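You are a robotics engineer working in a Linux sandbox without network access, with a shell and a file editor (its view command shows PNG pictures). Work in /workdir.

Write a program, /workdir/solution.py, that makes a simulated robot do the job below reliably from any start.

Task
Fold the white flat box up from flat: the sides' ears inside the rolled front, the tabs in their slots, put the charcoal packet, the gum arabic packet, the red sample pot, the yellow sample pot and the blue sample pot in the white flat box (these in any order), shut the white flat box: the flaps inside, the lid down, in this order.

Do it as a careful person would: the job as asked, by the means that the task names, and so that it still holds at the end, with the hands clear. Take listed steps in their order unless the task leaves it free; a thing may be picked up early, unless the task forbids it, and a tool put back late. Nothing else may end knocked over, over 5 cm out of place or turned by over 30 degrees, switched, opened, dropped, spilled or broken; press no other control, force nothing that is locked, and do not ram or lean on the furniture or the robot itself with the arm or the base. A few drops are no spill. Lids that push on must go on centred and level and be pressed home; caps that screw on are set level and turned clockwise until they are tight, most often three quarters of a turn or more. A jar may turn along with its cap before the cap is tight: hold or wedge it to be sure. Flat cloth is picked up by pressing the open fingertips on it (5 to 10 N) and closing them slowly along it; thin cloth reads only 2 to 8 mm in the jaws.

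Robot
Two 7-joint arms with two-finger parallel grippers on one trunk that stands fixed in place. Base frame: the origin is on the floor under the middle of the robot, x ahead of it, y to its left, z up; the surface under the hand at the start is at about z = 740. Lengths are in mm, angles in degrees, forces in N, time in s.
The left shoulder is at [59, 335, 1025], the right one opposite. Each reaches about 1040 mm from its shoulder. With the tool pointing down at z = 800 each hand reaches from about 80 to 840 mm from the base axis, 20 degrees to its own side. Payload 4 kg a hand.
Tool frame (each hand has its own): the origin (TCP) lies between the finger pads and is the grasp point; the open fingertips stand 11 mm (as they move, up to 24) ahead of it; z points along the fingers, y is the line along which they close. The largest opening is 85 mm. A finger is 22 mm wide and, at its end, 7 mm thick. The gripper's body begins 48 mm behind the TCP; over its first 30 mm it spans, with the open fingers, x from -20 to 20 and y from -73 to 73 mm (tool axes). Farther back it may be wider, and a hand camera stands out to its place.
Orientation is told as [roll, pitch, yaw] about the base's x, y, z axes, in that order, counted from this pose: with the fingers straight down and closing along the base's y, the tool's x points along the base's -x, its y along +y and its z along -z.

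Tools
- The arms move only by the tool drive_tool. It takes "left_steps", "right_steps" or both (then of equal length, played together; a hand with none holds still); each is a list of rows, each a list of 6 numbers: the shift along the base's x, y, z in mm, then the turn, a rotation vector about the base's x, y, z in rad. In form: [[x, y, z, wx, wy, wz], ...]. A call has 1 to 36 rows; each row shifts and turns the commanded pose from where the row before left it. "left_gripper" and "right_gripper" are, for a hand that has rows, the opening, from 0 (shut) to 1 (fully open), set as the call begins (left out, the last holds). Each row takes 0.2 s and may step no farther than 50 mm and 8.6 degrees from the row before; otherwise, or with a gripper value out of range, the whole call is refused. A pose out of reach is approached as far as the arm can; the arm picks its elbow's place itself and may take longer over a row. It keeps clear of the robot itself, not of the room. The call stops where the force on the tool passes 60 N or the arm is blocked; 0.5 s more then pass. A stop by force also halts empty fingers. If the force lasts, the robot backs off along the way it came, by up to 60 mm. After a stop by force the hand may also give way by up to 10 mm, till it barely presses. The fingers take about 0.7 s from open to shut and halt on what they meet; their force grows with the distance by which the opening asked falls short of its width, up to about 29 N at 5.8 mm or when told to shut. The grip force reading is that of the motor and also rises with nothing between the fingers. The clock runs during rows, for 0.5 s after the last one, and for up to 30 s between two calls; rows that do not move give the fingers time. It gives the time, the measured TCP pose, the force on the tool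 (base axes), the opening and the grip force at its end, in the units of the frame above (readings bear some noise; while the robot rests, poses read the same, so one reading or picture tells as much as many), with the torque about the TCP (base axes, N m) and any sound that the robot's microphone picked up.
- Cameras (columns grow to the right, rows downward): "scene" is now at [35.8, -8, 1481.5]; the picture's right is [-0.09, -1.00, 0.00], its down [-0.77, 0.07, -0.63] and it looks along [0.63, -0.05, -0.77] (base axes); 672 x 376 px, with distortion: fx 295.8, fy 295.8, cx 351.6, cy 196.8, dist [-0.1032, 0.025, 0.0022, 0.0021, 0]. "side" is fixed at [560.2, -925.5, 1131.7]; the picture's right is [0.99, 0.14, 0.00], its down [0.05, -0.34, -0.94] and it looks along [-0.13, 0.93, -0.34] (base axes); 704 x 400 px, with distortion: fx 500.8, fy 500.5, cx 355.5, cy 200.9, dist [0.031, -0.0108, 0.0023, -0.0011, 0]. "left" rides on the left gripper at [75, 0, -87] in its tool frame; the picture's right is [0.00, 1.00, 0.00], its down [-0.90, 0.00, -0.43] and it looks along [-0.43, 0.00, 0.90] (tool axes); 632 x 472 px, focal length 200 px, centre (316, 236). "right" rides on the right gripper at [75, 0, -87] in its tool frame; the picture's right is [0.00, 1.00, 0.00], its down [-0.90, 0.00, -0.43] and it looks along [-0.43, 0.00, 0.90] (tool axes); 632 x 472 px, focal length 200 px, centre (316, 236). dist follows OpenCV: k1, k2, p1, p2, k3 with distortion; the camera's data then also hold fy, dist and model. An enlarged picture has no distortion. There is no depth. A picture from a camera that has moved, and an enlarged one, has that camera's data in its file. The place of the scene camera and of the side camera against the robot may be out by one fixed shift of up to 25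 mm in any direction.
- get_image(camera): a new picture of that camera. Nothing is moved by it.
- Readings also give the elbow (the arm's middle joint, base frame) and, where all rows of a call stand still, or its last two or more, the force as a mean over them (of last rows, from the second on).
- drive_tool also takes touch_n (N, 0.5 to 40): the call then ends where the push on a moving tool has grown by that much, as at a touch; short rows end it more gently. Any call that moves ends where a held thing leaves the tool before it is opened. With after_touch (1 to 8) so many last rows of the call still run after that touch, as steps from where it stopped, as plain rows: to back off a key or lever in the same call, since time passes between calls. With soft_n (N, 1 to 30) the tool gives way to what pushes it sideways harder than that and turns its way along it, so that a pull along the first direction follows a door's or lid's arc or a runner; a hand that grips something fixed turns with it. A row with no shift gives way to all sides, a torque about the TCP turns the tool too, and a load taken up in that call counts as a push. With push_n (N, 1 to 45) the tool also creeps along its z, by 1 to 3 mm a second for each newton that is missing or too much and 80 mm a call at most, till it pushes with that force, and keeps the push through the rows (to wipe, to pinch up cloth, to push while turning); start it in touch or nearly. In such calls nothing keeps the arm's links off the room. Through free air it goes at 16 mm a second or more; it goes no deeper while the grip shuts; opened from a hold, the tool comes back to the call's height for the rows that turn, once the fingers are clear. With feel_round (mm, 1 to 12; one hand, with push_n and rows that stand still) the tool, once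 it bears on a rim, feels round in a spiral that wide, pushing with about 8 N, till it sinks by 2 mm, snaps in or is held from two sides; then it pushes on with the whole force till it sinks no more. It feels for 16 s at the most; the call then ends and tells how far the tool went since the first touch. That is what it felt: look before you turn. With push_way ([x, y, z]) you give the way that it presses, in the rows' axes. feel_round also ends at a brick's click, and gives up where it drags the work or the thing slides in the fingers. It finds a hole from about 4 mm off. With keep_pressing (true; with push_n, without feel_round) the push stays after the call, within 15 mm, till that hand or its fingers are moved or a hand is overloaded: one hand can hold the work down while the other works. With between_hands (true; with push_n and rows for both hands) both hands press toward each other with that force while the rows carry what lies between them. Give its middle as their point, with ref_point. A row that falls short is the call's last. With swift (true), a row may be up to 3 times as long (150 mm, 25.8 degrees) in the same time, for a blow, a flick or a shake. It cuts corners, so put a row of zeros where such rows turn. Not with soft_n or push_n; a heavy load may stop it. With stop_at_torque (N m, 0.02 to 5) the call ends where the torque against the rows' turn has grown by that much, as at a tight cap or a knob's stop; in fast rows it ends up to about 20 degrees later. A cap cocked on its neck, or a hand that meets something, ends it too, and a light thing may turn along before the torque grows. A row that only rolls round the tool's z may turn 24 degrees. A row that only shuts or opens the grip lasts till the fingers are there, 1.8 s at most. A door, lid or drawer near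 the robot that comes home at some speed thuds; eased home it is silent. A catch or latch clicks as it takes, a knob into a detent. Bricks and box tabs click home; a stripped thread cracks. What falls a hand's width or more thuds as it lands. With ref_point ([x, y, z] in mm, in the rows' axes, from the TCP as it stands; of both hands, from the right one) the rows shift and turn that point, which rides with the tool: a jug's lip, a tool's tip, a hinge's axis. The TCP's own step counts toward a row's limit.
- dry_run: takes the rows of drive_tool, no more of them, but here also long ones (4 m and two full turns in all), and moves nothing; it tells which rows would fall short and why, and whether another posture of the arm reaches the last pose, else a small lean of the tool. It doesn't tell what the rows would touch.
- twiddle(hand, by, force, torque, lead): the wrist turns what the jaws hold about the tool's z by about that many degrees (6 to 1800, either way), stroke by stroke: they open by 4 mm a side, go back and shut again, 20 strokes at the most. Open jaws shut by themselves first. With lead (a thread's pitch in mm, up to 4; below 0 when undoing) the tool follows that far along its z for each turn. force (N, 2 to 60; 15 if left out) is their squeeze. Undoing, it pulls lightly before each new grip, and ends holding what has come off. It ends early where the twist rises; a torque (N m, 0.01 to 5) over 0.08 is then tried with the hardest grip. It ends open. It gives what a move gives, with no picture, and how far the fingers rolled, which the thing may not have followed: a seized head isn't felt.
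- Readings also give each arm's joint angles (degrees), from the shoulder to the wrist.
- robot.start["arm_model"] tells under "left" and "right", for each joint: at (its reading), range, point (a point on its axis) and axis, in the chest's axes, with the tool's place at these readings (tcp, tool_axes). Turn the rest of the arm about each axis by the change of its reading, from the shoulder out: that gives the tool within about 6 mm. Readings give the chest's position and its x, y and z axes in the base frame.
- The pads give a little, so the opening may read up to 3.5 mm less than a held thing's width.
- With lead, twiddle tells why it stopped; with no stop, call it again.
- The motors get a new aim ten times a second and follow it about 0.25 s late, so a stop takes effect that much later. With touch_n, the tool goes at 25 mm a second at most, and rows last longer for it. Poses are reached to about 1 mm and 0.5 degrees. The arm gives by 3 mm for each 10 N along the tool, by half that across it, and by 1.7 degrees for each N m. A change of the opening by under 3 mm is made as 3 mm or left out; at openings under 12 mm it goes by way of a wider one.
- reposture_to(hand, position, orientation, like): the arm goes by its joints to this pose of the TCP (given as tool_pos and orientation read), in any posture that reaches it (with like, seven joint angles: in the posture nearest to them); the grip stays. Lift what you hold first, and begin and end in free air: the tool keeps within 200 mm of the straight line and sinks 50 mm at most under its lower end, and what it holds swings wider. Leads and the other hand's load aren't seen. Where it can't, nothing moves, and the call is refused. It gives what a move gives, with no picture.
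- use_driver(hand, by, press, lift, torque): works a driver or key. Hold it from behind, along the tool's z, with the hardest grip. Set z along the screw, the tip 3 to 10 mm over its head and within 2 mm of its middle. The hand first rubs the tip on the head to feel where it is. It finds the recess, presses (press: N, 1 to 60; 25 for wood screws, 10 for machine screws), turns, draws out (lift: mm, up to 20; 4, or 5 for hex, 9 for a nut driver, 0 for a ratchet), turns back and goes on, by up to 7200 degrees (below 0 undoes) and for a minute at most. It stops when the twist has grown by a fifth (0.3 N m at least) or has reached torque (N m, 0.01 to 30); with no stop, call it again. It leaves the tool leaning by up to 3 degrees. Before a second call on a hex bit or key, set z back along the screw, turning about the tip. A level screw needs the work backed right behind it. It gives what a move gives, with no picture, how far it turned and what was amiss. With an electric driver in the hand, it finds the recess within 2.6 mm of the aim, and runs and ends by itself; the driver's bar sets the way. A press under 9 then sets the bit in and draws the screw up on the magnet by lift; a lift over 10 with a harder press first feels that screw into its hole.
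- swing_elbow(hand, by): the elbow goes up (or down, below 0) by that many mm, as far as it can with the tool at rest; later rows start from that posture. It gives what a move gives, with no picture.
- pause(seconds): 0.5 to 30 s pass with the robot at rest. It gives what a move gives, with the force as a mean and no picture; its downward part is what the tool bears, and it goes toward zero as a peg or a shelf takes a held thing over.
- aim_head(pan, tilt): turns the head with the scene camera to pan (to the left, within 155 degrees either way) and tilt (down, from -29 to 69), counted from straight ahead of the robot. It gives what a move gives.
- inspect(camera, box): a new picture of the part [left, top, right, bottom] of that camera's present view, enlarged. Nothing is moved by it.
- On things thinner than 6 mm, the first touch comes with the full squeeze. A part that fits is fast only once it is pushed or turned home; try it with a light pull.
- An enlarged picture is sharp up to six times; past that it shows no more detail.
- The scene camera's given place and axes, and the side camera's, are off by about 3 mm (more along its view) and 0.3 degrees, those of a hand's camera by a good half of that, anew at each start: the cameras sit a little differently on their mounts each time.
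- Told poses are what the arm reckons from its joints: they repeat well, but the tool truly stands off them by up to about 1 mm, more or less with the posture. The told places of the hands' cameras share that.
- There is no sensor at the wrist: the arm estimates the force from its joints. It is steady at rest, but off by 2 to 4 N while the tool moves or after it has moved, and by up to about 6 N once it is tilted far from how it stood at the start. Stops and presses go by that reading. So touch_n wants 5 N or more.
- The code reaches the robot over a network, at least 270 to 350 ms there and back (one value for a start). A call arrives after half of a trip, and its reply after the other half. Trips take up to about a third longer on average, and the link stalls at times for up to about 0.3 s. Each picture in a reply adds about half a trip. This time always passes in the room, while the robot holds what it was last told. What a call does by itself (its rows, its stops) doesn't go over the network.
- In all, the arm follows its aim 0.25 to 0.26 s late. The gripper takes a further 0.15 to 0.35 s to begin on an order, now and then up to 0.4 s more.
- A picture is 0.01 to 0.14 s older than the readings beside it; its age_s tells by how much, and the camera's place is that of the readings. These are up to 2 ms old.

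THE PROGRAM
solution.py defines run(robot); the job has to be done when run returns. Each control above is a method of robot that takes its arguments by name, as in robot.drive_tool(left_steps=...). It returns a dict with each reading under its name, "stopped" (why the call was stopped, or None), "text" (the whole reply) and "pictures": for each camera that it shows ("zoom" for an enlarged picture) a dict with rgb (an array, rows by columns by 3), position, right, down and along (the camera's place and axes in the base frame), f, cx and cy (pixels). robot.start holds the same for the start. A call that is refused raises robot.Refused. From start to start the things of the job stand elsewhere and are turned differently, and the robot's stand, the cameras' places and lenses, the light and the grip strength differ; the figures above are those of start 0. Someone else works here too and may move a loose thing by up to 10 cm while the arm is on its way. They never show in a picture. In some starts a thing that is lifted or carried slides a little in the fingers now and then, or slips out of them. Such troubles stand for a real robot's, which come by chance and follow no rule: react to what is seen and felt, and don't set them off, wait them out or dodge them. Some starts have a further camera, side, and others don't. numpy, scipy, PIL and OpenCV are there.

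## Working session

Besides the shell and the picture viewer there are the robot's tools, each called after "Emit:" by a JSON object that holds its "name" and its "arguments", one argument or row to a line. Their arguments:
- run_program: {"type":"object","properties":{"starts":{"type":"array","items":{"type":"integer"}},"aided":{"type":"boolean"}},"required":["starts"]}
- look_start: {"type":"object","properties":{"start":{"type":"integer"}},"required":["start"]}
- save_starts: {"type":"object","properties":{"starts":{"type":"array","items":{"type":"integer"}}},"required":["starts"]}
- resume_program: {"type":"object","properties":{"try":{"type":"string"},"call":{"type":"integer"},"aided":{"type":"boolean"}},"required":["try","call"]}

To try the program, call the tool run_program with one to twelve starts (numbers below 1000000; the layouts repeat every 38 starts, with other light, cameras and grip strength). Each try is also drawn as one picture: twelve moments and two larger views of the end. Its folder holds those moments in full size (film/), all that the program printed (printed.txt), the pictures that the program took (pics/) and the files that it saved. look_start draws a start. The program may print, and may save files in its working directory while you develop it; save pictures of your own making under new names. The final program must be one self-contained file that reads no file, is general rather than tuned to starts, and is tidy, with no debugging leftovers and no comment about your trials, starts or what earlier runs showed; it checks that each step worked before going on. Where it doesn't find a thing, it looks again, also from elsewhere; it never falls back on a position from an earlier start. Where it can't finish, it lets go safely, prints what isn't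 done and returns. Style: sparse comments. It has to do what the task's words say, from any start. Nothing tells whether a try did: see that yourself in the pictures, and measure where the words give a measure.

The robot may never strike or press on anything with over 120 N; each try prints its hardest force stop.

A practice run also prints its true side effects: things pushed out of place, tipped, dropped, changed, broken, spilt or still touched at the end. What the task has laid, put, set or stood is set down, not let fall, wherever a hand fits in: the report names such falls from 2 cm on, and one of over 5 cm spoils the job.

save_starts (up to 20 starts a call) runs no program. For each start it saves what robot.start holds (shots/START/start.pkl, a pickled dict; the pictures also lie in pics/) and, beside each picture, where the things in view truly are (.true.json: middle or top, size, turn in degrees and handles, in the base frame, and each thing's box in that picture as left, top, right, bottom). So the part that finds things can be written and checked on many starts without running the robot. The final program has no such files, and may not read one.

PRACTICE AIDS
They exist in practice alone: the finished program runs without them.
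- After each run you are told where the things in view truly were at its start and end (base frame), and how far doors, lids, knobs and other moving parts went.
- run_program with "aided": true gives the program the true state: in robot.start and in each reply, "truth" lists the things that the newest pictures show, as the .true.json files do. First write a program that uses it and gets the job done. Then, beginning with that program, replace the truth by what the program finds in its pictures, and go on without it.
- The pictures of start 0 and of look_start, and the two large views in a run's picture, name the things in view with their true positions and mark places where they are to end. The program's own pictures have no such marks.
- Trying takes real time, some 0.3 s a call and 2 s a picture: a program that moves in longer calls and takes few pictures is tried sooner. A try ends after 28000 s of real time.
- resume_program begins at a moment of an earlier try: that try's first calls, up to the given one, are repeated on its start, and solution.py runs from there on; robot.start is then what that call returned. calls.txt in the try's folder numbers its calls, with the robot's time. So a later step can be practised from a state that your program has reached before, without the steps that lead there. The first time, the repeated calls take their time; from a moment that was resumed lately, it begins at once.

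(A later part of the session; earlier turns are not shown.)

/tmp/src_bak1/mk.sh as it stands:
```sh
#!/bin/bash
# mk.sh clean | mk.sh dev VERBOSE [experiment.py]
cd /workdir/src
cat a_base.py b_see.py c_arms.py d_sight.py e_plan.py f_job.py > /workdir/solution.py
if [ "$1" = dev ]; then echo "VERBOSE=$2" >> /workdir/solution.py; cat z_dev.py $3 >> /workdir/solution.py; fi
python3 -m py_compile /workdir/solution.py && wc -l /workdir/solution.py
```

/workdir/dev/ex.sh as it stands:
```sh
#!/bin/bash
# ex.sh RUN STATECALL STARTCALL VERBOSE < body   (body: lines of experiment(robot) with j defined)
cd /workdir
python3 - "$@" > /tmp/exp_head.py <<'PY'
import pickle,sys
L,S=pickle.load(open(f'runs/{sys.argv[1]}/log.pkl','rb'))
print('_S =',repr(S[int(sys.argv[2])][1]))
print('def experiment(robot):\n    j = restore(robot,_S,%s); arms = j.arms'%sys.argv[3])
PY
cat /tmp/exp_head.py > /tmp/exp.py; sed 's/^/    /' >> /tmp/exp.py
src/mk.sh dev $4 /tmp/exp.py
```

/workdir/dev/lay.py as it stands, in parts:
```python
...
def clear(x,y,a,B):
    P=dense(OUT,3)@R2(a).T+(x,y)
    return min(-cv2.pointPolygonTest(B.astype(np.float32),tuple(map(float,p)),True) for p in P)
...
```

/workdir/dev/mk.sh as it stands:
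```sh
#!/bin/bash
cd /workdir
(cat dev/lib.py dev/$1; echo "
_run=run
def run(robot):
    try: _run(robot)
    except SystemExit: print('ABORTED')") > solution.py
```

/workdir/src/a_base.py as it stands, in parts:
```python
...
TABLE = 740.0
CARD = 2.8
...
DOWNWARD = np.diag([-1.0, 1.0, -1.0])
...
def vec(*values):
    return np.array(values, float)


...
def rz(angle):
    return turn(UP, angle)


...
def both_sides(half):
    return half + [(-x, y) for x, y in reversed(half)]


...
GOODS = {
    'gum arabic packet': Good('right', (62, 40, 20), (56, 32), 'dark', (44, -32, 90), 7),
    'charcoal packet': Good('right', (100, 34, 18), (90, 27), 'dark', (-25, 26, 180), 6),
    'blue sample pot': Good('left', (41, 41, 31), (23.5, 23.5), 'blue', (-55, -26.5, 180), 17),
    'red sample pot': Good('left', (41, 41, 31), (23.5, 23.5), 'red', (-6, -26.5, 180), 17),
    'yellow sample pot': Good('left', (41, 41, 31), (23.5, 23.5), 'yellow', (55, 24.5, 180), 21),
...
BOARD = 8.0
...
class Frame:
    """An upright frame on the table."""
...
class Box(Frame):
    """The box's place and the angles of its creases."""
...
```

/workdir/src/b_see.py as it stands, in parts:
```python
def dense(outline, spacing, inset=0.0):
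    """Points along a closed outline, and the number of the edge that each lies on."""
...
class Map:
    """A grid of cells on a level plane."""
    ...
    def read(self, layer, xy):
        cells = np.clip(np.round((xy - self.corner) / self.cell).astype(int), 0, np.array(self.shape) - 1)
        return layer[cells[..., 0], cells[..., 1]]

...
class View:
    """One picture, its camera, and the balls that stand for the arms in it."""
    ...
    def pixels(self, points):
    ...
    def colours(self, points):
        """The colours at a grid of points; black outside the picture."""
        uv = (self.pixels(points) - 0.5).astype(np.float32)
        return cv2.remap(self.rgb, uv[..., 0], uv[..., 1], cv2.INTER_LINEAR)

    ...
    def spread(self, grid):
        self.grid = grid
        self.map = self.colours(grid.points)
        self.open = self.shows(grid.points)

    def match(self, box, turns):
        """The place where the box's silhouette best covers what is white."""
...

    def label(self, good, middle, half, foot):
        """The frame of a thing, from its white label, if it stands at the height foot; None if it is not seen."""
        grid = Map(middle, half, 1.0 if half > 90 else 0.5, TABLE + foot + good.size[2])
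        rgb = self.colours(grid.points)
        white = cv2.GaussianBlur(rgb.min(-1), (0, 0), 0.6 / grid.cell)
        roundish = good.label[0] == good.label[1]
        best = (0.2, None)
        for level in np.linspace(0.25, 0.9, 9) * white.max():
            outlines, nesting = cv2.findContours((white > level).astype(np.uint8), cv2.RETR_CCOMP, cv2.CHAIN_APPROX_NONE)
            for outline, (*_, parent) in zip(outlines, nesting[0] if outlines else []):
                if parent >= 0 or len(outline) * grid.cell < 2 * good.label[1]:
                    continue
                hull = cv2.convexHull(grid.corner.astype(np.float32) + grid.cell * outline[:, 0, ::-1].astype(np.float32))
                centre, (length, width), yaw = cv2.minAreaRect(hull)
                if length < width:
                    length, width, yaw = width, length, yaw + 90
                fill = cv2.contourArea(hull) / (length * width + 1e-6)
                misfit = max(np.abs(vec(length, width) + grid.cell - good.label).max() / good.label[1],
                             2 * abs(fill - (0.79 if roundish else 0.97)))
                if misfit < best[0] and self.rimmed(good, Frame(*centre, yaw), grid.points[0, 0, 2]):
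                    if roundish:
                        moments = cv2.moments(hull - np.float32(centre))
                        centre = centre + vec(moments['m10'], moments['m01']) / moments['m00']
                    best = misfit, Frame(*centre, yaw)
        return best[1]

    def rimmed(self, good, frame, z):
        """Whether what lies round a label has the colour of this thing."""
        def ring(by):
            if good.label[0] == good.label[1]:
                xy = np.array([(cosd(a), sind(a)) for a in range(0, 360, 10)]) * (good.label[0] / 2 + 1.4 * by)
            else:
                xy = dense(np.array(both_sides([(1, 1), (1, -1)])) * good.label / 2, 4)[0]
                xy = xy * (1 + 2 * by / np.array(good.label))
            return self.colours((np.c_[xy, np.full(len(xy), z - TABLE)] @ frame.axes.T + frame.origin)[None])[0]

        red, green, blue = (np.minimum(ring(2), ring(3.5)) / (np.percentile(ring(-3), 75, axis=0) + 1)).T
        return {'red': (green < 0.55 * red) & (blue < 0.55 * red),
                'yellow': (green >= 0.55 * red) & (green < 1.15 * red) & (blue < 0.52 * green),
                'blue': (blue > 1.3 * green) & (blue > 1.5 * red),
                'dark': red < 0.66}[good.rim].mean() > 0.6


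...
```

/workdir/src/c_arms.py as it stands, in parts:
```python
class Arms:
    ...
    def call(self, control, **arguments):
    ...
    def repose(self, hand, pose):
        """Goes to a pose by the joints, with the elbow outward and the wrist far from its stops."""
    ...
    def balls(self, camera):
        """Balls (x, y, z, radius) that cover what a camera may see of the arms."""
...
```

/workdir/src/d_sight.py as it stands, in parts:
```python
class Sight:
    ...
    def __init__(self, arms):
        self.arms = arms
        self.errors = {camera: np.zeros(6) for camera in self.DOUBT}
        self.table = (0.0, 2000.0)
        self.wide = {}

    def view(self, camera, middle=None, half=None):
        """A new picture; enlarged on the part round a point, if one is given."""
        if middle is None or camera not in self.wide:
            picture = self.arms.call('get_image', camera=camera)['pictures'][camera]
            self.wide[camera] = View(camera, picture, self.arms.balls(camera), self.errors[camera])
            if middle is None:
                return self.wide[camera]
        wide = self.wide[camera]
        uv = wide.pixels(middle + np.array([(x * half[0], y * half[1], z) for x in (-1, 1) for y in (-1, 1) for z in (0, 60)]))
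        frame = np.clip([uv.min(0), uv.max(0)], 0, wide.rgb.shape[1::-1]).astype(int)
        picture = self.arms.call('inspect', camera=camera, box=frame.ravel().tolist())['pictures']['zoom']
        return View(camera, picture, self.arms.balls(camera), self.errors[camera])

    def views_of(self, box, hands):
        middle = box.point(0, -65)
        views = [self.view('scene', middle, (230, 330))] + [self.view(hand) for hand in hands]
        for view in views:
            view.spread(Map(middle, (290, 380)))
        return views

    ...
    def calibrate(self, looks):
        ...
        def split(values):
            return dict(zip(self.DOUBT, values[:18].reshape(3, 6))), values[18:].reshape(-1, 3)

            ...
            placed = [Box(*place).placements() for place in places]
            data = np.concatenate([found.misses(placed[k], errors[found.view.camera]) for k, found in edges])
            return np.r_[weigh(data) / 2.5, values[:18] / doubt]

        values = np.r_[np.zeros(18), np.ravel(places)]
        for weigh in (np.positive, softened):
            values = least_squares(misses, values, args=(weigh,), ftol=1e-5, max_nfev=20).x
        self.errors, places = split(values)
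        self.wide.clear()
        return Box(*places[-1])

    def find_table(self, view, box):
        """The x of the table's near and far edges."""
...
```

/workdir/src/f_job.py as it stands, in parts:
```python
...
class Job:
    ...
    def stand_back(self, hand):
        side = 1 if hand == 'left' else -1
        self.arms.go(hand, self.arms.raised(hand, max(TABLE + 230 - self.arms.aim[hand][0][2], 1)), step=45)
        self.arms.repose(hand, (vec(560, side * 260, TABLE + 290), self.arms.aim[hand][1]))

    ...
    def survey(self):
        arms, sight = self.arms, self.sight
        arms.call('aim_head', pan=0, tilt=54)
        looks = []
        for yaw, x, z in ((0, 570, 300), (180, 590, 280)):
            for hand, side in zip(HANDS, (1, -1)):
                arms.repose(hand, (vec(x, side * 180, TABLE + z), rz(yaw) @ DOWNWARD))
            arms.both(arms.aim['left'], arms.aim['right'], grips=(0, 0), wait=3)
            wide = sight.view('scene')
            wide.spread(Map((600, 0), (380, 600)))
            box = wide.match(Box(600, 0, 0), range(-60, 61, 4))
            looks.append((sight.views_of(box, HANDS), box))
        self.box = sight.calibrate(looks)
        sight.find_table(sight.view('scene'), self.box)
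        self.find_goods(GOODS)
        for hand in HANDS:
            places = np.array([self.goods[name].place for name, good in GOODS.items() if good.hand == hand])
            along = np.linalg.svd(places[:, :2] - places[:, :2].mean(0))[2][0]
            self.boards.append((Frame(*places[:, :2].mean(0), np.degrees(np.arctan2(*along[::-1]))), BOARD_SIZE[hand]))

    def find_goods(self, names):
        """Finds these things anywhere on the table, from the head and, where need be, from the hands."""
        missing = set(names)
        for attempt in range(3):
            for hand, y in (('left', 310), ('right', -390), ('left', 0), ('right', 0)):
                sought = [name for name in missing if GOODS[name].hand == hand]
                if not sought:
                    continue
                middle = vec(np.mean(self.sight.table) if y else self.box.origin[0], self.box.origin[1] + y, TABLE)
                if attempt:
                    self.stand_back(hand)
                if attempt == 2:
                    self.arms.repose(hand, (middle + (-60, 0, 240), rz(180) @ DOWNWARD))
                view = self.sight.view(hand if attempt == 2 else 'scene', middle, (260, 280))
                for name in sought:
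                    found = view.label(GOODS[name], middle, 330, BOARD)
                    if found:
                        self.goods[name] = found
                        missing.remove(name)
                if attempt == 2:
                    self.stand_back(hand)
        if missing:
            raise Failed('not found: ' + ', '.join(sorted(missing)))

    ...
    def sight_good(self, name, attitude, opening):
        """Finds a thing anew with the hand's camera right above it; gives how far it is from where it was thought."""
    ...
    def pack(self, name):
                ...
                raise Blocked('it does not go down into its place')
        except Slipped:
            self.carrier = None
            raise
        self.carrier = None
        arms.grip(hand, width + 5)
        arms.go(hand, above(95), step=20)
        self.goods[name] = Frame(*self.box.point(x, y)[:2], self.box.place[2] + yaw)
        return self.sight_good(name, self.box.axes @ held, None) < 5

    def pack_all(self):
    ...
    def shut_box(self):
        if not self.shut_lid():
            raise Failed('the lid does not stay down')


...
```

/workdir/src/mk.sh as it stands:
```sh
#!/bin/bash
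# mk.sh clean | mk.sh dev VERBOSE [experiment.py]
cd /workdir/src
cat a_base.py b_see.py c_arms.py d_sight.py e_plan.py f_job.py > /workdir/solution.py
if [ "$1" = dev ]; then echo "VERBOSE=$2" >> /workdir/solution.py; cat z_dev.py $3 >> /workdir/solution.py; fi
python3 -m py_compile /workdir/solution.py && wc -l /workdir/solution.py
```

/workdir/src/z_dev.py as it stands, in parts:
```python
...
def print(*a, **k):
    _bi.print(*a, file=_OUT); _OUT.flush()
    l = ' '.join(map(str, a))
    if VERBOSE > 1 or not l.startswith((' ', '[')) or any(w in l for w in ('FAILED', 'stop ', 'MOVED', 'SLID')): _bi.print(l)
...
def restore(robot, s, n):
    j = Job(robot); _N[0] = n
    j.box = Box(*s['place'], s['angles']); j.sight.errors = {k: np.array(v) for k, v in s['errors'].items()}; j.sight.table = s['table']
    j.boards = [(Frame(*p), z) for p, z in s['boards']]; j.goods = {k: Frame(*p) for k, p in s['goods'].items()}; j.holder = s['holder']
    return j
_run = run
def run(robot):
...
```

```bash
cd /workdir; python3 - <<'EOF'
from PIL import Image
ims=[Image.open('runs/056_start29/pics/%s.png'%n).convert('RGB') for n in ('288_right','298_right','301_right','302_zoom')]
W=Image.new('RGB',(1264,944))
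for k,i in enumerate(ims): W.paste(i.resize((632,472)),(632*(k%2),472*(k//2)))
W.save('t.png')
EOF
```

```text
(no output)
```

View /workdir/t.png

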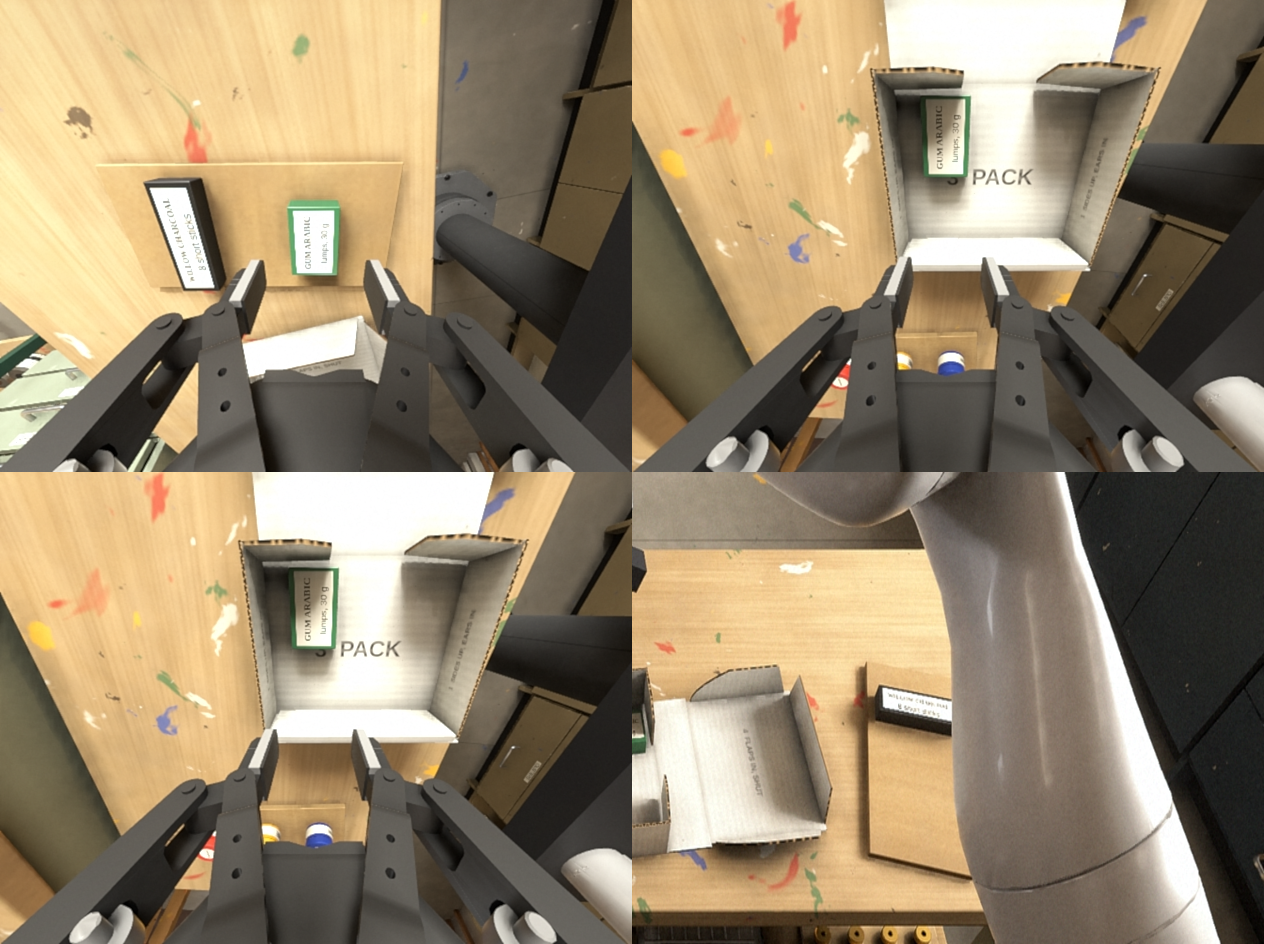

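```bash
cd /workdir; cat runs/056_start29/pics/298_right.json | head -c 900; echo; cat > dev/pl.py <<'EOF'
import json, sys, numpy as np
from PIL import Image
sys.path.insert(0,'/workdir')
src=''.join(open('/workdir/src/%s.py'%n).read() for n in ('a_base','b_see','c_arms','d_sight','e_plan','f_job'))
exec(src)
def load(path):
    j=json.load(open(path+'.json')); p={k:(np.array(v) if isinstance(v,list) else v) for k,v in j.items()}
    p['rgb']=np.array(Image.open(path+'.png').convert('RGB'))
    return View('x',p,np.array([[0,0,-1e4,1.]]),np.zeros(6))
EOF
python3 - <<'EOF'
exec(open('/workdir/dev/pl.py').read())
v=load('runs/056_start29/pics/298_right')
g=GOODS['gum arabic packet']
grid=Map((597,-31),60,0.5,TABLE+CARD+20); rgb=v.colours(grid.points)
w=rgb.min(-1); pale=255*w/(rgb.max(-1)+1)
out=np.hstack([rgb,np.dstack([w]*3),np.dstack([pale]*3)]).astype(np.uint8)
Image.fromarray(out).resize((out.shape[1]*2,out.shape[0]*2)).save('t.png')
EOF
```

```text
{"position": [595.2, -29.2, 949.9], "right": [-0.995, -0.0991, -0.001], "down": [-0.09, 0.8991, 0.4285], "along": [-0.0415, 0.4265, -0.9035], "f": 200.5, "cx": 316.0, "cy": 236.0, "age_s": 0.094}
```

View /workdir/t.png

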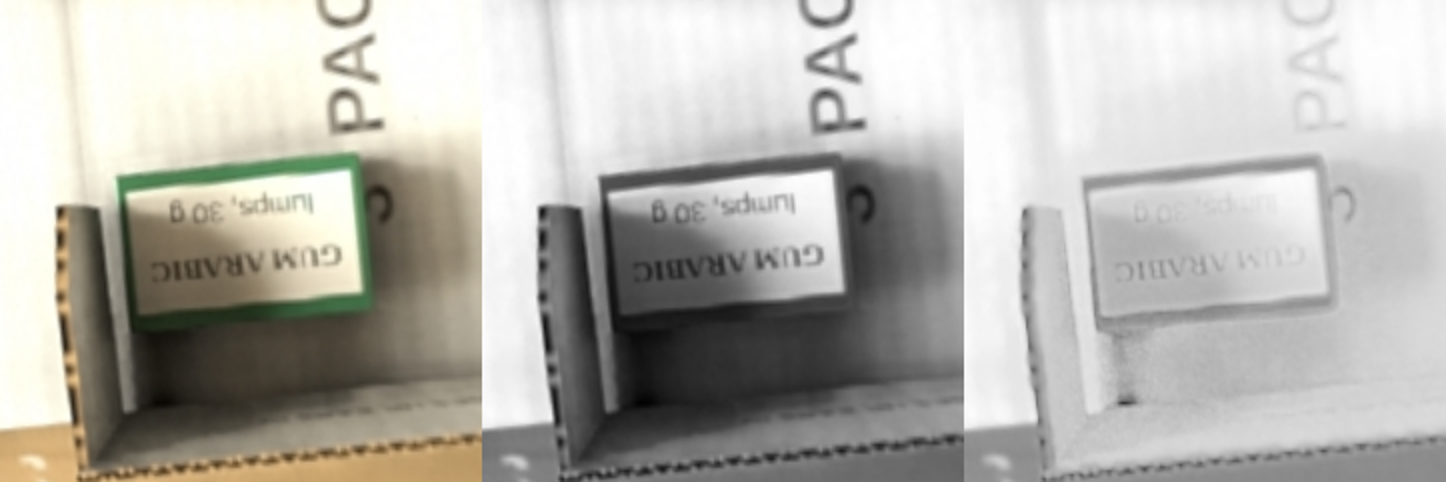

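```bash
cd /workdir; python3 - <<'EOF'
p='src/b_see.py'; s=open(p).read()
old=s[s.index("    def label(self"):s.index("    def rimmed(")]
new='''    def label(self, good, middle, half, foot):
        """The frame of a thing, from its white label, if it stands at the height foot; None if it is not seen."""
        grid = Map(middle, half, 1.0 if np.max(half) > 90 else 0.5, TABLE + foot + good.size[2])
        white = cv2.GaussianBlur(self.colours(grid.points).min(-1), (0, 0), 0.6 / grid.cell)
        unshaded = white / (cv2.GaussianBlur(white, (0, 0), 4 / grid.cell) + 1)
        masks = [white > level * white.max() for level in np.linspace(0.25, 0.9, 9)]
        masks += [unshaded > level for level in (0.68, 0.76, 0.84, 0.92)]
        roundish = good.label[0] == good.label[1]
        best = (0.2, None)
        for mask in masks:
            outlines, nesting = cv2.findContours(mask.astype(np.uint8), cv2.RETR_CCOMP, cv2.CHAIN_APPROX_NONE)
            for outline, (*_, parent) in zip(outlines, nesting[0] if outlines else []):
                if parent >= 0 or len(outline) * grid.cell < 2 * good.label[1]:
                    continue
                hull = cv2.convexHull(grid.corner.astype(np.float32) + grid.cell * outline[:, 0, ::-1].astype(np.float32))
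                centre, (length, width), yaw = cv2.minAreaRect(hull)
                if length < width:
                    length, width, yaw = width, length, yaw + 90
                fill = cv2.contourArea(hull) / (length * width + 1e-6)
                misfit = max(np.abs(vec(length, width) + grid.cell - good.label).max() / good.label[1],
                             2 * abs(fill - (0.79 if roundish else 0.97)))
                if misfit < best[0] and self.rimmed(good, Frame(*centre, yaw), grid.points[0, 0, 2]):
                    if roundish:
                        moments = cv2.moments(hull - np.float32(centre))
                        centre = centre + vec(moments['m10'], moments['m01']) / moments['m00']
                    best = misfit, Frame(*centre, yaw)
        return best[1]

'''
s=s.replace(old,new); open(p,'w').write(s)
EOF
python3 - <<'EOF'
exec(open('/workdir/dev/pl.py').read())
import glob,time
g=GOODS['gum arabic packet']
for n in ('298_right','301_right'):
    v=load('runs/056_start29/pics/'+n); f=v.label(g,vec(594,-29,0),80,CARD); print(f and f.place)
# all late pictures of the full runs
for run in ('044_start36','044_start25','048_start30','048_start8'):
    ps=sorted(glob.glob('runs/%s/pics/*_left.png'%run)+glob.glob('runs/%s/pics/*_right.png'%run))
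    print(run,[p.split('/')[-1][:-4] for p in ps[-14:]])
# gum rim colours
for k in range(0,38,3):
    t=json.load(open(glob.glob(f'shots/{k}/pics/*side.true.json')[0])) if glob.glob(f'shots/{k}/pics/*side.true.json') else None
print(glob.glob('shots/3/*')+glob.glob('shots/3/pics/*'))
EOF
```

```text
[597.42822266 -29.78217888  95.71059322]
[597.37799072 -29.90696335  95.52754021]
044_start36 ['215_right', '236_right', '258_right', '264_right', '275_right', '278_right', '289_right', '293_left', '304_left', '307_left', '317_left', '321_left', '331_left', '354_right']
044_start25 ['228_right', '250_right', '272_right', '278_right', '289_right', '292_right', '303_right', '307_left', '318_left', '321_left', '331_left', '335_left', '345_left', '368_right']
048_start30 ['217_right', '249_right', '270_right', '290_right', '300_right', '303_right', '314_right', '318_left', '329_left', '332_left', '343_left', '346_left', '356_left', '379_right']
048_start8 ['275_right', '285_right', '289_right', '299_right', '304_left', '314_left', '317_left', '326_left', '329_left', '339_left', '343_left', '354_left', '365_left', '387_right']
['shots/3/start.pkl', 'shots/3/pics', 'shots/3/pics/000_scene.png', 'shots/3/pics/000_left.json', 'shots/3/pics/000_left.png', 'shots/3/pics/000_side.true.json', 'shots/3/pics/000_scene.json', 'shots/3/pics/000_scene.true.json', 'shots/3/pics/000_right.true.json', 'shots/3/pics/000_right.png', 'shots/3/pics/000_left.true.json', 'shots/3/pics/000_side.json', 'shots/3/pics/000_right.json', 'shots/3/pics/000_side.png']
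```

```bash
cd /workdir; python3 - <<'EOF'
exec(open('/workdir/dev/pl.py').read())
import glob,time
tiles=[]
for k in range(38):
    v=load(f'shots/{k}/pics/000_scene'); T=json.load(open(f'shots/{k}/pics/000_scene.true.json'))
    T=T if isinstance(T,list) else T.get('things',T)
    t=[t for t in T if t['name'].startswith('gum')]
    if not t: continue
    grid=Map(t[0]['centre'],50,1.0,TABLE+28); tiles.append(v.colours(grid.points).astype(np.uint8))
while len(tiles)%10: tiles.append(tiles[0]*0)
Image.fromarray(np.vstack([np.hstack(tiles[i:i+10]) for i in range(0,len(tiles),10)])).save('t.png')
EOF
```

```text
(no output)
```

View /workdir/t.png

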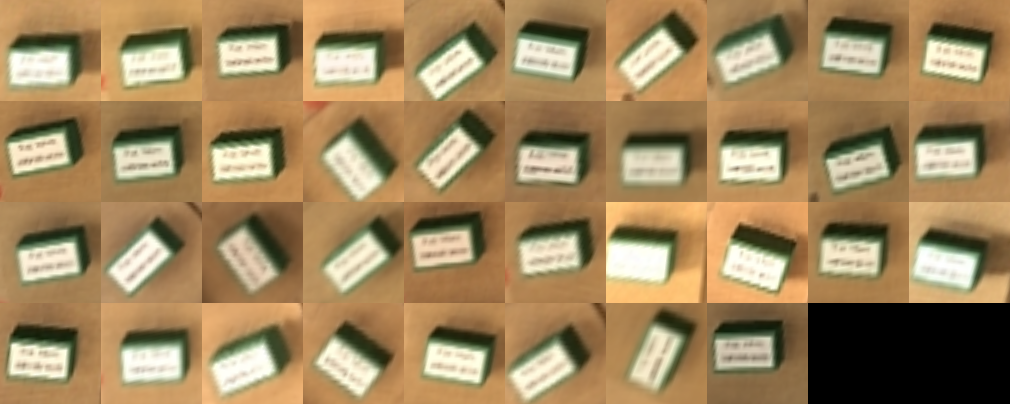

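```bash
cd /workdir; python3 - <<'EOF'
p='src/b_see.py'; s=open(p).read()
s=s.replace("""                'dark': red < 0.66}""","""                'green': (red < 0.66) & (green > 1.12 * red),
                'black': red < 0.66}""")
open(p,'w').write(s)
p='src/a_base.py'; s=open(p).read()
s=s.replace("(56, 32), 'dark'","(56, 32), 'green'").replace("(90, 27), 'dark'","(90, 27), 'black'")
open(p,'w').write(s)
p='src/f_job.py'; s=open(p).read()
s=s.replace("self.sight_good(name, self.box.axes @ held, None) < 5","self.sight_good(name, self.box.axes @ held, None) < 6")
old=s[s.index("                middle = vec(np.mean(self.sight.table) if y"):s.index("                    if found:\n                        self.goods[name] = found\n                        missing")]
new='''                middle = vec(np.mean(self.sight.table), self.box.origin[1] + y, TABLE)
                half = np.ptp(self.sight.table) / 2 + 20, 300
                if attempt:
                    self.stand_back(hand)
                if attempt == 2:
                    self.arms.repose(hand, (middle + (-60, 0, 240), rz(180) @ DOWNWARD))
                view = self.sight.view(hand if attempt == 2 else 'scene', middle, half)
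                for name in sought:
                    found = view.label(GOODS[name], middle, half, BOARD)
'''
s=s.replace(old,new); open(p,'w').write(s)
p='src/d_sight.py'; s=open(p).read()
old=s[s.index("    def view(self"):s.index("    def views_of(")]
new='''    def view(self, camera, middle=None, half=None):
        """A new picture; for the head's camera, enlarged on the part round a point if one is given."""
        if middle is None or camera != 'scene':
            picture = self.arms.call('get_image', camera=camera)['pictures'][camera]
        else:
            corners = [(x * half[0], y * half[1], z) for x in (-1, 1) for y in (-1, 1) for z in (0, 60)]
            uv, size = self.overview.pixels(middle + np.array(corners)), np.array(self.overview.rgb.shape[1::-1])
            frame = np.r_[np.clip(uv.min(0), 0, size - 60), np.clip(uv.max(0), 60, size)].astype(int)
            picture = self.arms.call('inspect', camera=camera, box=frame.tolist())['pictures']['zoom']
        return View(camera, picture, self.arms.balls(camera), self.errors[camera])

'''
s=s.replace(old,new)
s=s.replace("        self.wide = {}\n","        self.overview = None\n").replace("        self.wide.clear()\n","")
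open(p,'w').write(s)
p='src/f_job.py'; s=open(p).read()
s=s.replace("""            wide = sight.view('scene')
            wide.spread(Map((600, 0), (380, 600)))
            box = wide.match(Box(600, 0, 0), range(-60, 61, 4))""","""            sight.overview = sight.view('scene')
            sight.overview.spread(Map((600, 0), (380, 600)))
            box = sight.overview.match(Box(600, 0, 0), range(-60, 61, 4))""")
s=s.replace("sight.find_table(sight.view('scene'), self.box)","sight.overview = sight.view('scene')\n        sight.find_table(sight.overview, self.box)")
open(p,'w').write(s)
p='src/z_dev.py'; s=open(p).read()
s=s.replace("j.holder = s['holder']\n","j.holder = s['holder']\n    j.sight.overview = View('scene', _OV, None, j.sight.errors['scene'])\n")
open(p,'w').write(s)
p='dev/ex.sh'; s=open(p).read()
s=s.replace("print('def experiment","""import glob,json
f=sorted(glob.glob(f'runs/{sys.argv[1]}/pics/*_scene.json'))[-1]; J=json.load(open(f))
from PIL import Image
w,h=Image.open(f[:-4]+'png').size
print('_OV = {k: np.array(v) if isinstance(v, list) else v for k, v in',repr(J),'.items()}; _OV["rgb"] = np.zeros((%d,%d,3))'%(h,w))
print('def experiment""")
open(p,'w').write(s)
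EOF
python3 - <<'EOF'
exec(open('/workdir/dev/pl.py').read())
import glob,time
for run in sorted(glob.glob('runs/04[48]_*')):
    ps=sorted(glob.glob(run+'/pics/*_zoom.png'))[2:4]
    for p in ps:
        v=load(p[:-4]); t=time.time()
        r={n[:4]:v.label(g,vec(600,330 if g.hand=='left' else -350,0),(260,300),BOARD) for n,g in GOODS.items()}
        print(p[5:],{n:f.place.round().tolist() for n,f in r.items() if f},'%.1f'%(time.time()-t))
# wide shots
miss=0
for k in range(38):
    v=load(f'shots/{k}/pics/000_scene')
    g=GOODS['gum arabic packet']; a=v.label(g,vec(600,-350,0),(260,300),BOARD); b=v.label(g._replace(rim='black'),vec(600,-350,0),(260,300),BOARD)
    if not a or not b: print(k,bool(a),bool(b))
EOF
```

```text
044_start25/pics/020_zoom.png {'blue': [510.0, 348.0, 45.0], 'red ': [629.0, 238.0, 90.0], 'yell': [570.0, 293.0, 45.0]} 0.3
044_start25/pics/021_zoom.png {'gum ': [506.0, -475.0, 98.0], 'char': [611.0, -461.0, 98.0]} 0.2
044_start30/pics/020_zoom.png {'blue': [567.0, 443.0, 63.0], 'red ': [723.0, 494.0, 90.0], 'yell': [645.0, 469.0, 90.0]} 0.2
044_start30/pics/021_zoom.png {'gum ': [580.0, -267.0, 86.0], 'char': [687.0, -276.0, 86.0]} 0.2
044_start36/pics/020_zoom.png {'blue': [489.0, 358.0, 45.0], 'red ': [652.0, 350.0, 63.0], 'yell': [571.0, 354.0, 45.0]} 0.2
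044_start36/pics/021_zoom.png {'gum ': [572.0, -460.0, 155.0], 'char': [618.0, -364.0, 155.0]} 0.2
048_start19/pics/020_zoom.png {'blue': [590.0, 434.0, 90.0], 'red ': [753.0, 432.0, 45.0], 'yell': [671.0, 433.0, 45.0]} 0.2
048_start19/pics/021_zoom.png {'gum ': [596.0, -324.0, 93.0], 'char': [702.0, -320.0, 93.0]} 0.2
048_start26/pics/020_zoom.png {'blue': [592.0, 413.0, -0.0], 'red ': [756.0, 418.0, 45.0], 'yell': [674.0, 416.0, 63.0]} 0.2
048_start26/pics/021_zoom.png {'gum ': [594.0, -308.0, 85.0], 'char': [702.0, -319.0, 85.0]} 0.2
048_start29/pics/020_zoom.png {'blue': [576.0, 278.0, 45.0], 'red ': [738.0, 299.0, 63.0], 'yell': [657.0, 289.0, 90.0]} 0.2
048_start29/pics/021_zoom.png {'gum ': [535.0, -413.0, 78.0], 'char': [640.0, -435.0, 78.0]} 0.2
048_start3/pics/020_zoom.png {'blue': [520.0, 403.0, 90.0], 'red ': [677.0, 443.0, 90.0], 'yell': [599.0, 423.0, 90.0]} 0.2
048_start3/pics/021_zoom.png {'gum ': [529.0, -319.0, 91.0], 'char': [636.0, -316.0, 91.0]} 0.2
048_start30/pics/020_zoom.png {'blue': [567.0, 443.0, 90.0], 'red ': [723.0, 494.0, 90.0], 'yell': [645.0, 469.0, 90.0]} 0.2
048_start30/pics/021_zoom.png {'gum ': [579.0, -267.0, 86.0], 'char': [687.0, -276.0, 85.0]} 0.2
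048_start8/pics/020_zoom.png {'blue': [610.0, 407.0, 45.0], 'red ': [774.0, 418.0, 45.0], 'yell': [692.0, 412.0, 45.0]} 0.2
048_start8/pics/021_zoom.png {'gum ': [570.0, -312.0, 83.0], 'char': [677.0, -325.0, 83.0]} 0.2
0 False True
1 False True
2 False True
3 False False
4 False True
5 False True
6 False True
7 False True
8 False True
9 False True
10 False True
11 False True
12 False True
13 False False
14 False True
15 False True
16 False True
17 False True
18 False True
19 False True
20 False True
21 False True
22 False True
23 False True
24 False True
25 False True
26 False False
27 False True
28 False True
29 False False
30 False True
31 False True
32 False False
33 False True
34 False True
35 False True
36 False True
37 False True
```

```bash
cd /workdir; python3 - <<'EOF'
exec(open('/workdir/dev/pl.py').read())
import glob,time
def stats(self,good,frame,z):
    def ring(by):
        xy = dense(np.array(both_sides([(1, 1), (1, -1)])) * good.label / 2, 4)[0]
        xy = xy * (1 + 2 * by / np.array(good.label))
        return self.colours((np.c_[xy, np.full(len(xy), z - TABLE)] @ frame.axes.T + frame.origin)[None])[0]
    r,g,b=(np.minimum(ring(2), ring(3.5)) / (np.percentile(ring(-3), 75, axis=0) + 1)).T
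    return np.percentile(g/r,30).round(2), np.percentile(r,70).round(2)
g=GOODS['gum arabic packet']._replace(rim='black')
out=[]
for run in sorted(glob.glob('runs/04[48]_*')):
    p=sorted(glob.glob(run+'/pics/*_zoom.png'))[3]; v=load(p[:-4]); f=v.label(g,vec(600,-350,0),(260,300),BOARD)
    print(p,stats(v,g,f,TABLE+28), v.rgb.shape, round(v.picture['f']))
for k in range(38):
    v=load(f'shots/{k}/pics/000_scene'); f=v.label(g,vec(600,-350,0),(260,300),BOARD)
    if f: out.append(stats(v,g,f,TABLE+28))
print(np.array(out).T)
EOF
```

```text
runs/044_start25/pics/021_zoom.png (np.float32(1.33), np.float32(0.35)) (378, 672, 3) 693
runs/044_start30/pics/021_zoom.png (np.float32(1.42), np.float32(0.29)) (378, 672, 3) 798
runs/044_start36/pics/021_zoom.png (np.float32(1.37), np.float32(0.35)) (378, 672, 3) 701
runs/048_start19/pics/021_zoom.png (np.float32(1.24), np.float32(0.37)) (378, 672, 3) 804
runs/048_start26/pics/021_zoom.png (np.float32(1.16), np.float32(0.5)) (378, 672, 3) 792
runs/048_start29/pics/021_zoom.png (np.float32(1.26), np.float32(0.39)) (378, 672, 3) 744
runs/048_start3/pics/021_zoom.png (np.float32(1.28), np.float32(0.36)) (378, 672, 3) 711
runs/048_start30/pics/021_zoom.png (np.float32(1.44), np.float32(0.31)) (378, 672, 3) 798
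runs/048_start8/pics/021_zoom.png (np.float32(1.38), np.float32(0.31)) (378, 672, 3) 791
[[0.95 0.92 0.96 1.   0.96 0.9  0.97 0.95 0.93 1.02 1.   0.94 0.99 0.94
  0.94 0.92 0.98 0.94 0.99 0.99 0.93 0.97 0.97 0.92 0.9  0.92 0.95 0.92
  0.88 0.94 0.91 0.93 1.  ]
 [0.67 0.62 0.51 0.51 0.59 0.59 0.59 0.54 0.55 0.48 0.51 0.57 0.47 0.53
  0.68 0.57 0.51 0.61 0.53 0.51 0.62 0.57 0.52 0.6  0.71 0.61 0.52 0.67
  0.66 0.6  0.62 0.64 0.47]]
```

```bash
cd /workdir; sed -i 's/(green > 1.12 \* red)/(green > 1.02 * red)/' src/b_see.py; dev/ex.sh 048_start29 235 235 1 <<'EOF'
j.pack_all(); j.shut_box(); print('ok')
EOF
```

```text
1468 /workdir/solution.py
```

Emit:
{"name": "resume_program", "arguments": {
  "try": "runs/048_start29",
  "call": 235,
  "aided": true
}}

```text
start 29: the program ran to its end; ended at 647 s after 99 calls; force stops 0; side effects: none; picture: runs/057_start29/film.png
truly, at the start (base frame, mm): white flat box middle [602.0, -37.0, 741.0], turned -151.0 degrees; charcoal packet middle [623.0, -420.0, 757.0], turned -102.0 degrees; white flat box inside top [603.0, -39.0, 743.0], turned -151.0 degrees; gum arabic packet middle [520.0, -397.0, 758.0], turned -102.0 degrees; sample pot middle [718.0, 297.0, 763.0], turned -82.0 degrees; sample pot middle [639.0, 286.0, 763.0], turned -82.0 degrees; sample pot middle [560.0, 275.0, 763.0], turned -82.0 degrees; white flat box inner wall middle [524.0, 102.0, 741.0], turned to -0.0 degrees (shut 90.0, open 0.0); white flat box wall top middle [538.0, 77.0, 741.0], turned to -0.0 degrees (shut 90.0, open 0.0); jar board middle [639.0, 286.0, 744.0], turned -82.0 degrees; white flat box front wall middle [552.0, 52.0, 741.0], turned to -0.0 degrees (shut 90.0, open 0.0); white flat box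 right side middle [502.0, -93.0, 741.0], turned to 0.0 degrees (shut 90.0, open 0.0); white flat box left front ear middle [651.0, 108.0, 741.0], turned to -0.0 degrees (shut 90.0, open 0.0); white flat box right back ear middle [552.0, -182.0, 741.0], turned to 0.0 degrees (shut 90.0, open 0.0); white flat box right front ear middle [452.0, -4.0, 741.0], turned to -0.0 degrees (shut 90.0, open 0.0); white flat box right lid wing middle [610.0, -265.0, 741.0], turned to 0.0 degrees (shut 90.0, open 0.0)
truly, at the end (base frame, mm): white flat box middle [548.0, 1.0, 741.0], turned -174.0 degrees; charcoal packet middle [521.0, 24.0, 752.0], turned 6.0 degrees; white flat box inside top [548.0, -1.0, 743.0], turned -174.0 degrees; gum arabic packet middle [596.0, -27.0, 753.0], turned -84.0 degrees; sample pot middle [544.0, -26.0, 758.0], turned -73.0 degrees; sample pot middle [600.0, 33.0, 758.0], turned -72.0 degrees; sample pot middle [494.0, -30.0, 758.0], turned -70.0 degrees; white flat box wall top middle [540.0, 74.0, 793.0], turned to 82.2 degrees (shut 90.0, open 0.0); white flat box front wall middle [540.0, 77.0, 767.0], turned to 89.5 degrees (shut 90.0, open 0.0); jar board middle [639.0, 286.0, 744.0], turned -82.0 degrees; white flat box inner wall middle [541.0, 70.0, 768.0], turned to 96.9 degrees (shut 90.0, open 0.0); white flat box lid flap middle [541.0, 67.0, 765.0], turned to 89.1 degrees (shut 90.0, open 0.0); white flat box back wall middle [556.0, -75.0, 767.0], turned to 90.5 degrees (shut 90.0, open 0.0); white flat box lid middle [549.0, -3.0, 789.0], turned to 92.2 degrees (shut 90.0, open 0.0); white flat box right back ear middle [496.0, -78.0, 767.0], turned to 90.0 degrees (shut 90.0, open 0.0); white flat box left back ear middle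 [616.0, -65.0, 767.0], turned to 90.0 degrees (shut 90.0, open 0.0)
truly, parts that move: white flat box inner wall turns from 90 (shut) to 0 (open) degrees: -0 at the start, -0 to 97 on the way, 96.9 at the end; white flat box wall top turns from 90 (shut) to 0 (open) degrees: -0 at the start, -0 to 82.2 on the way, 82.2 at the end; white flat box front wall turns from 90 (shut) to 0 (open) degrees: -0 at the start, -0 to 89.5 on the way, 89.5 at the end; white flat box right side turns from 90 (shut) to 0 (open) degrees: 0 at the start, 0 to 89.5 on the way, 89.5 at the end; white flat box left front ear turns from 90 (shut) to 0 (open) degrees: -0 at the start, -0 to -0 on the way, -0 at the end; white flat box right back ear turns from 90 (shut) to 0 (open) degrees: 0 at the start, 0 to 90.1 on the way, 90 at the end; white flat box right front ear turns from 90 (shut) to 0 (open) degrees: -0 at the start, -0 to 89.6 on the way, 89.6 at the end; white flat box right lid wing turns from 90 (shut) to 0 (open) degrees: 0 at the start, 0 to 96.9 on the way, 87.9 at the end
   stop 309 stopped in row 16 (left hand): the force on the tool changed by as much as was asked; the commanded pose now l
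ok
```

```bash
cd /workdir; d=$(ls -d runs/* | tail -1); grep -v "^     #" $d/dev.txt | cut -c1-130; tail -22 $d/dev.txt | cut -c1-150
```

```text
[242 t454] put the gum arabic packet in the box (548 -2 6) flap=89 Nw=51 Nbe=86 Fs=89 Fw=92 Fbe=89 j7 (-25 -20) elb (269 367 1388)
   look 243 (547.3 -1.4 5.5) err (0.3 -0.4 -0.5) share 0.84 0.1s
   sight 245 gum arabic packet shift 1.2 (519.4 -396.6 77.6) err (-0.6 0.4) yaw -102.0 foot 8.0
   footing 8.0 
     held 250 gum arabic packet (-0.3 -0.3 20.5) -102.0 w40.0
     held 251 gum arabic packet (-0.3 0.4 20.3) -85.0 w40.0
     held 252 gum arabic packet (0.2 -0.3 20.5) -84.0 w40.0
   sight 256 gum arabic packet shift 0.8 (594.1 -28.2 95.6) err (-0.9 0.8) yaw -84.0 foot 3.0
[256 t482] put the charcoal packet in the box (547 -1 5) front=90 top=82 inner=97 flap=89 Ns=89 Nw=51 Nbe=86 Fs=89 Fw=92 Fbe=89 j7
   look 257 (546.9 -0.9 5.6) err (-0.1 0.1 -0.4) share 0.81 0.1s
   sight 259 charcoal packet shift 1.5 (622.2 -418.9 77.9) err (-0.8 1.1) yaw -102.0 foot 8.0
   footing 8.0 
     held 264 charcoal packet (0.6 -0.2 21.1) -102.0 w33.2
     held 265 charcoal packet (0.7 0.0 19.9) 6.0 w33.2
     held 266 charcoal packet (1.2 0.2 21.1) 5.0 w33.2
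   sight 270 charcoal packet shift 1.4 (519.4 24.0 5.3) err (-0.6 -0.0) yaw 5.0 foot 3.0
[271 t512] put the blue sample pot in the box (547 -1 6) front=90 top=82 inner=97 flap=89 Ns=89 Nw=51 Nfe=90 Nbe=86 Fs=89 Fw=92 Fb
   look 272 (546.7 1.9 5.4) err (-0.3 0.9 -0.6) share 0.84 0.1s
   sight 274 blue sample pot shift 2.7 (561.0 274.3 135.0) err (1.0 -0.7) yaw -82.0 foot 8.0
   footing 8.0 
     held 279 sample pot (-2.7 -0.5 23.9) -83.0 w40.0
     held 280 sample pot (-2.0 -0.5 23.6) -71.0 w40.0
     held 281 sample pot (-1.8 -0.1 24.1) -70.0 w40.0
   sight 285 blue sample pot shift 0.9 (494.1 -30.5 135.0) err (1.1 -0.5) yaw -70.0 foot 3.0
[285 t537] put the red sample pot in the box (547 2 5) front=90 top=82 inner=97 flap=89 Ns=89 Nw=51 Nfe=90 Nbe=86 Fs=89 Fw=92 Fbe=
   look 286 (546.8 1.3 5.3) err (-0.2 0.3 -0.7) share 0.85 0.1s
   sight 288 red sample pot shift 1.9 (719.7 295.7 90.0) err (1.7 -1.3) yaw -82.0 foot 8.0
   footing 8.0 
     held 293 sample pot (-1.0 -0.9 23.9) -82.0 w40.0
     held 294 sample pot (-1.4 -0.9 23.9) -74.0 w40.0
     held 295 sample pot (-1.3 -0.4 23.2) -73.0 w40.0
   sight 299 red sample pot shift 1.5 (543.2 -27.2 135.0) err (1.2 -1.2) yaw -73.0 foot 3.0
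[299 t563] put the yellow sample pot in the box (547 1 5) front=90 top=82 inner=97 flap=89 Ns=89 Nw=51 Nfe=90 Nbe=86 Fs=89 Fw=92 F
   look 300 (546.6 1.6 5.4) err (-0.4 0.6 -0.6) share 0.84 0.1s
   sight 302 yellow sample pot shift 2.4 (640.2 285.0 90.0) err (1.2 -1.0) yaw -82.0 foot 8.0
   footing 8.0 
     held 307 sample pot (-1.6 0.3 27.8) -82.0 w40.0
     held 308 sample pot (-1.5 -1.2 27.9) -72.0 w40.0
     held 309 sample pot (-1.2 -0.3 28.3) -72.0 w40.0
   stop 309 stopped in row 16 (left hand): the force on the tool changed by as much as was asked; the commanded pose now l
   sight 313 yellow sample pot shift 0.9 (599.9 31.2 -0.0) err (0.9 -0.8) yaw -72.0 foot 3.0
[314 t594] shut (547 2 5) front=90 top=82 inner=97 flap=89 Ns=89 Nw=51 Nfe=90 Nbe=86 Fs=89 Fw=92 Fbe=89 j7 (-132 -22) elb (323 360
   look 315 (546.6 2.0 5.5) err (-0.4 1.0 -0.5) share 0.83 0.1s
   look 334 (548.7 0.5 6.0) err (0.7 -0.5 -0.0) share 0.77 0.1s
   lid 91 (true 92)
ok
[314 t594] shut (547 2 5) front=90 top=82 inner=97 flap=89 Ns=89 Nw=51 Nfe=90 Nbe=86 Fs=89 Fw=92 Fbe=89 j7 (-132 -22) elb (323 360 1352) (335 -420 133
   look 315 (546.6 2.0 5.5) err (-0.4 1.0 -0.5) share 0.83 0.1s
     #316 l e(0 -1 -1) F(-1 1 2) w0.0 front=90 top=82 inner=97 flap=89 Ns=89 Nbe=86 Fs=89 Fw=92 Fbe=89
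     #317 l e(3 -3 13) F(-2 1 22) w0.0 front=90 top=82 inner=97 flap=89 Ns=89 Nbe=86 Fs=89 Fw=92 Fbe=89
     #318 r e(-1 0 0) F(0 2 1) w38.8 front=90 top=82 inner=97 flap=89 Ns=89 Nw=51 Fs=89 Fw=92
     #319 r e(0 -1 0) F(2 -2 1) w2.8 front=90 top=82 inner=97 flap=90 Ns=89 Nw=51 Fs=89 Fw=92
     #320 r e(-0 -1 -0) F(-2 -1 -0) w2.8 front=90 top=82 inner=97 lid=16 flap=62 Ns=89 Nw=51 Fs=89 Fw=92
     #321 r e(-1 -0 1) F(-1 2 0) w85.2 front=90 top=82 inner=97 back=10 Ns=89 Nbe=86 Fs=89 Fw=92 Fbe=89
     #322 r e(-1 -0 1) F(1 1 -1) w0.0 front=90 top=82 inner=97 flap=76 Ns=89 Fs=89 Fw=92
     #323 r e(-1 -0 1) F(0 -1 1) w0.0 front=90 top=82 inner=97 lid=33 flap=76 Ns=89 Nw=51 Fs=89 Fw=92
     #324 r e(-1 -0 1) F(3 -1 0) w85.2 front=90 top=82 inner=97 lid=32 flap=76 Ns=89 Nw=51 Nbe=90 Fs=89
     #325 r e(-4 -1 0) F(-4 -2 -0) w85.6 front=90 top=82 inner=97 lid=33 flap=76 Ns=89 Nw=92 Nbe=90 Fs=89
     #326 r e(-2 -3 0) F(-3 -5 1) w85.6 front=90 top=82 inner=97 lid=54 flap=76 Ns=89 Nw=97 Nbe=90 Fw=92
     #327 r e(0 -1 1) F(1 -1 -0) w85.2 front=90 top=82 inner=97 back=90 lid=56 flap=76 Ns=89 Nw=87 Fw=92
     #328 r e(-0 -1 1) F(2 1 2) w85.2 front=90 top=82 inner=97 back=90 lid=79 flap=101 Ns=89 Nw=87 Fw=92
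     #329 l e(0 -1 0) F(-1 2 1) w0.0 front=90 top=82 inner=97 back=90 lid=79 flap=97 Ns=89 Nw=87 Fw=92
     #330 r e(0 -2 5) F(-1 -3 9) w85.6 front=90 top=82 inner=97 back=90 lid=92 flap=89 Ns=90 Nw=88 Fw=92
     #331 r e(-0 -1 1) F(0 0 1) w85.2 front=90 top=82 inner=97 back=90 lid=92 flap=89 Ns=90 Nw=88 Fw=92
     #332 r e(0 -1 1) F(1 2 -0) w85.2 front=90 top=82 inner=97 back=90 lid=92 flap=89 Nbe=90 Fbe=90
   look 334 (548.7 0.5 6.0) err (0.7 -0.5 -0.0) share 0.77 0.1s
   lid 91 (true 92)
ok
```

```bash
cd /workdir; src/mk.sh dev 1
```

```text
1463 /workdir/solution.py
```

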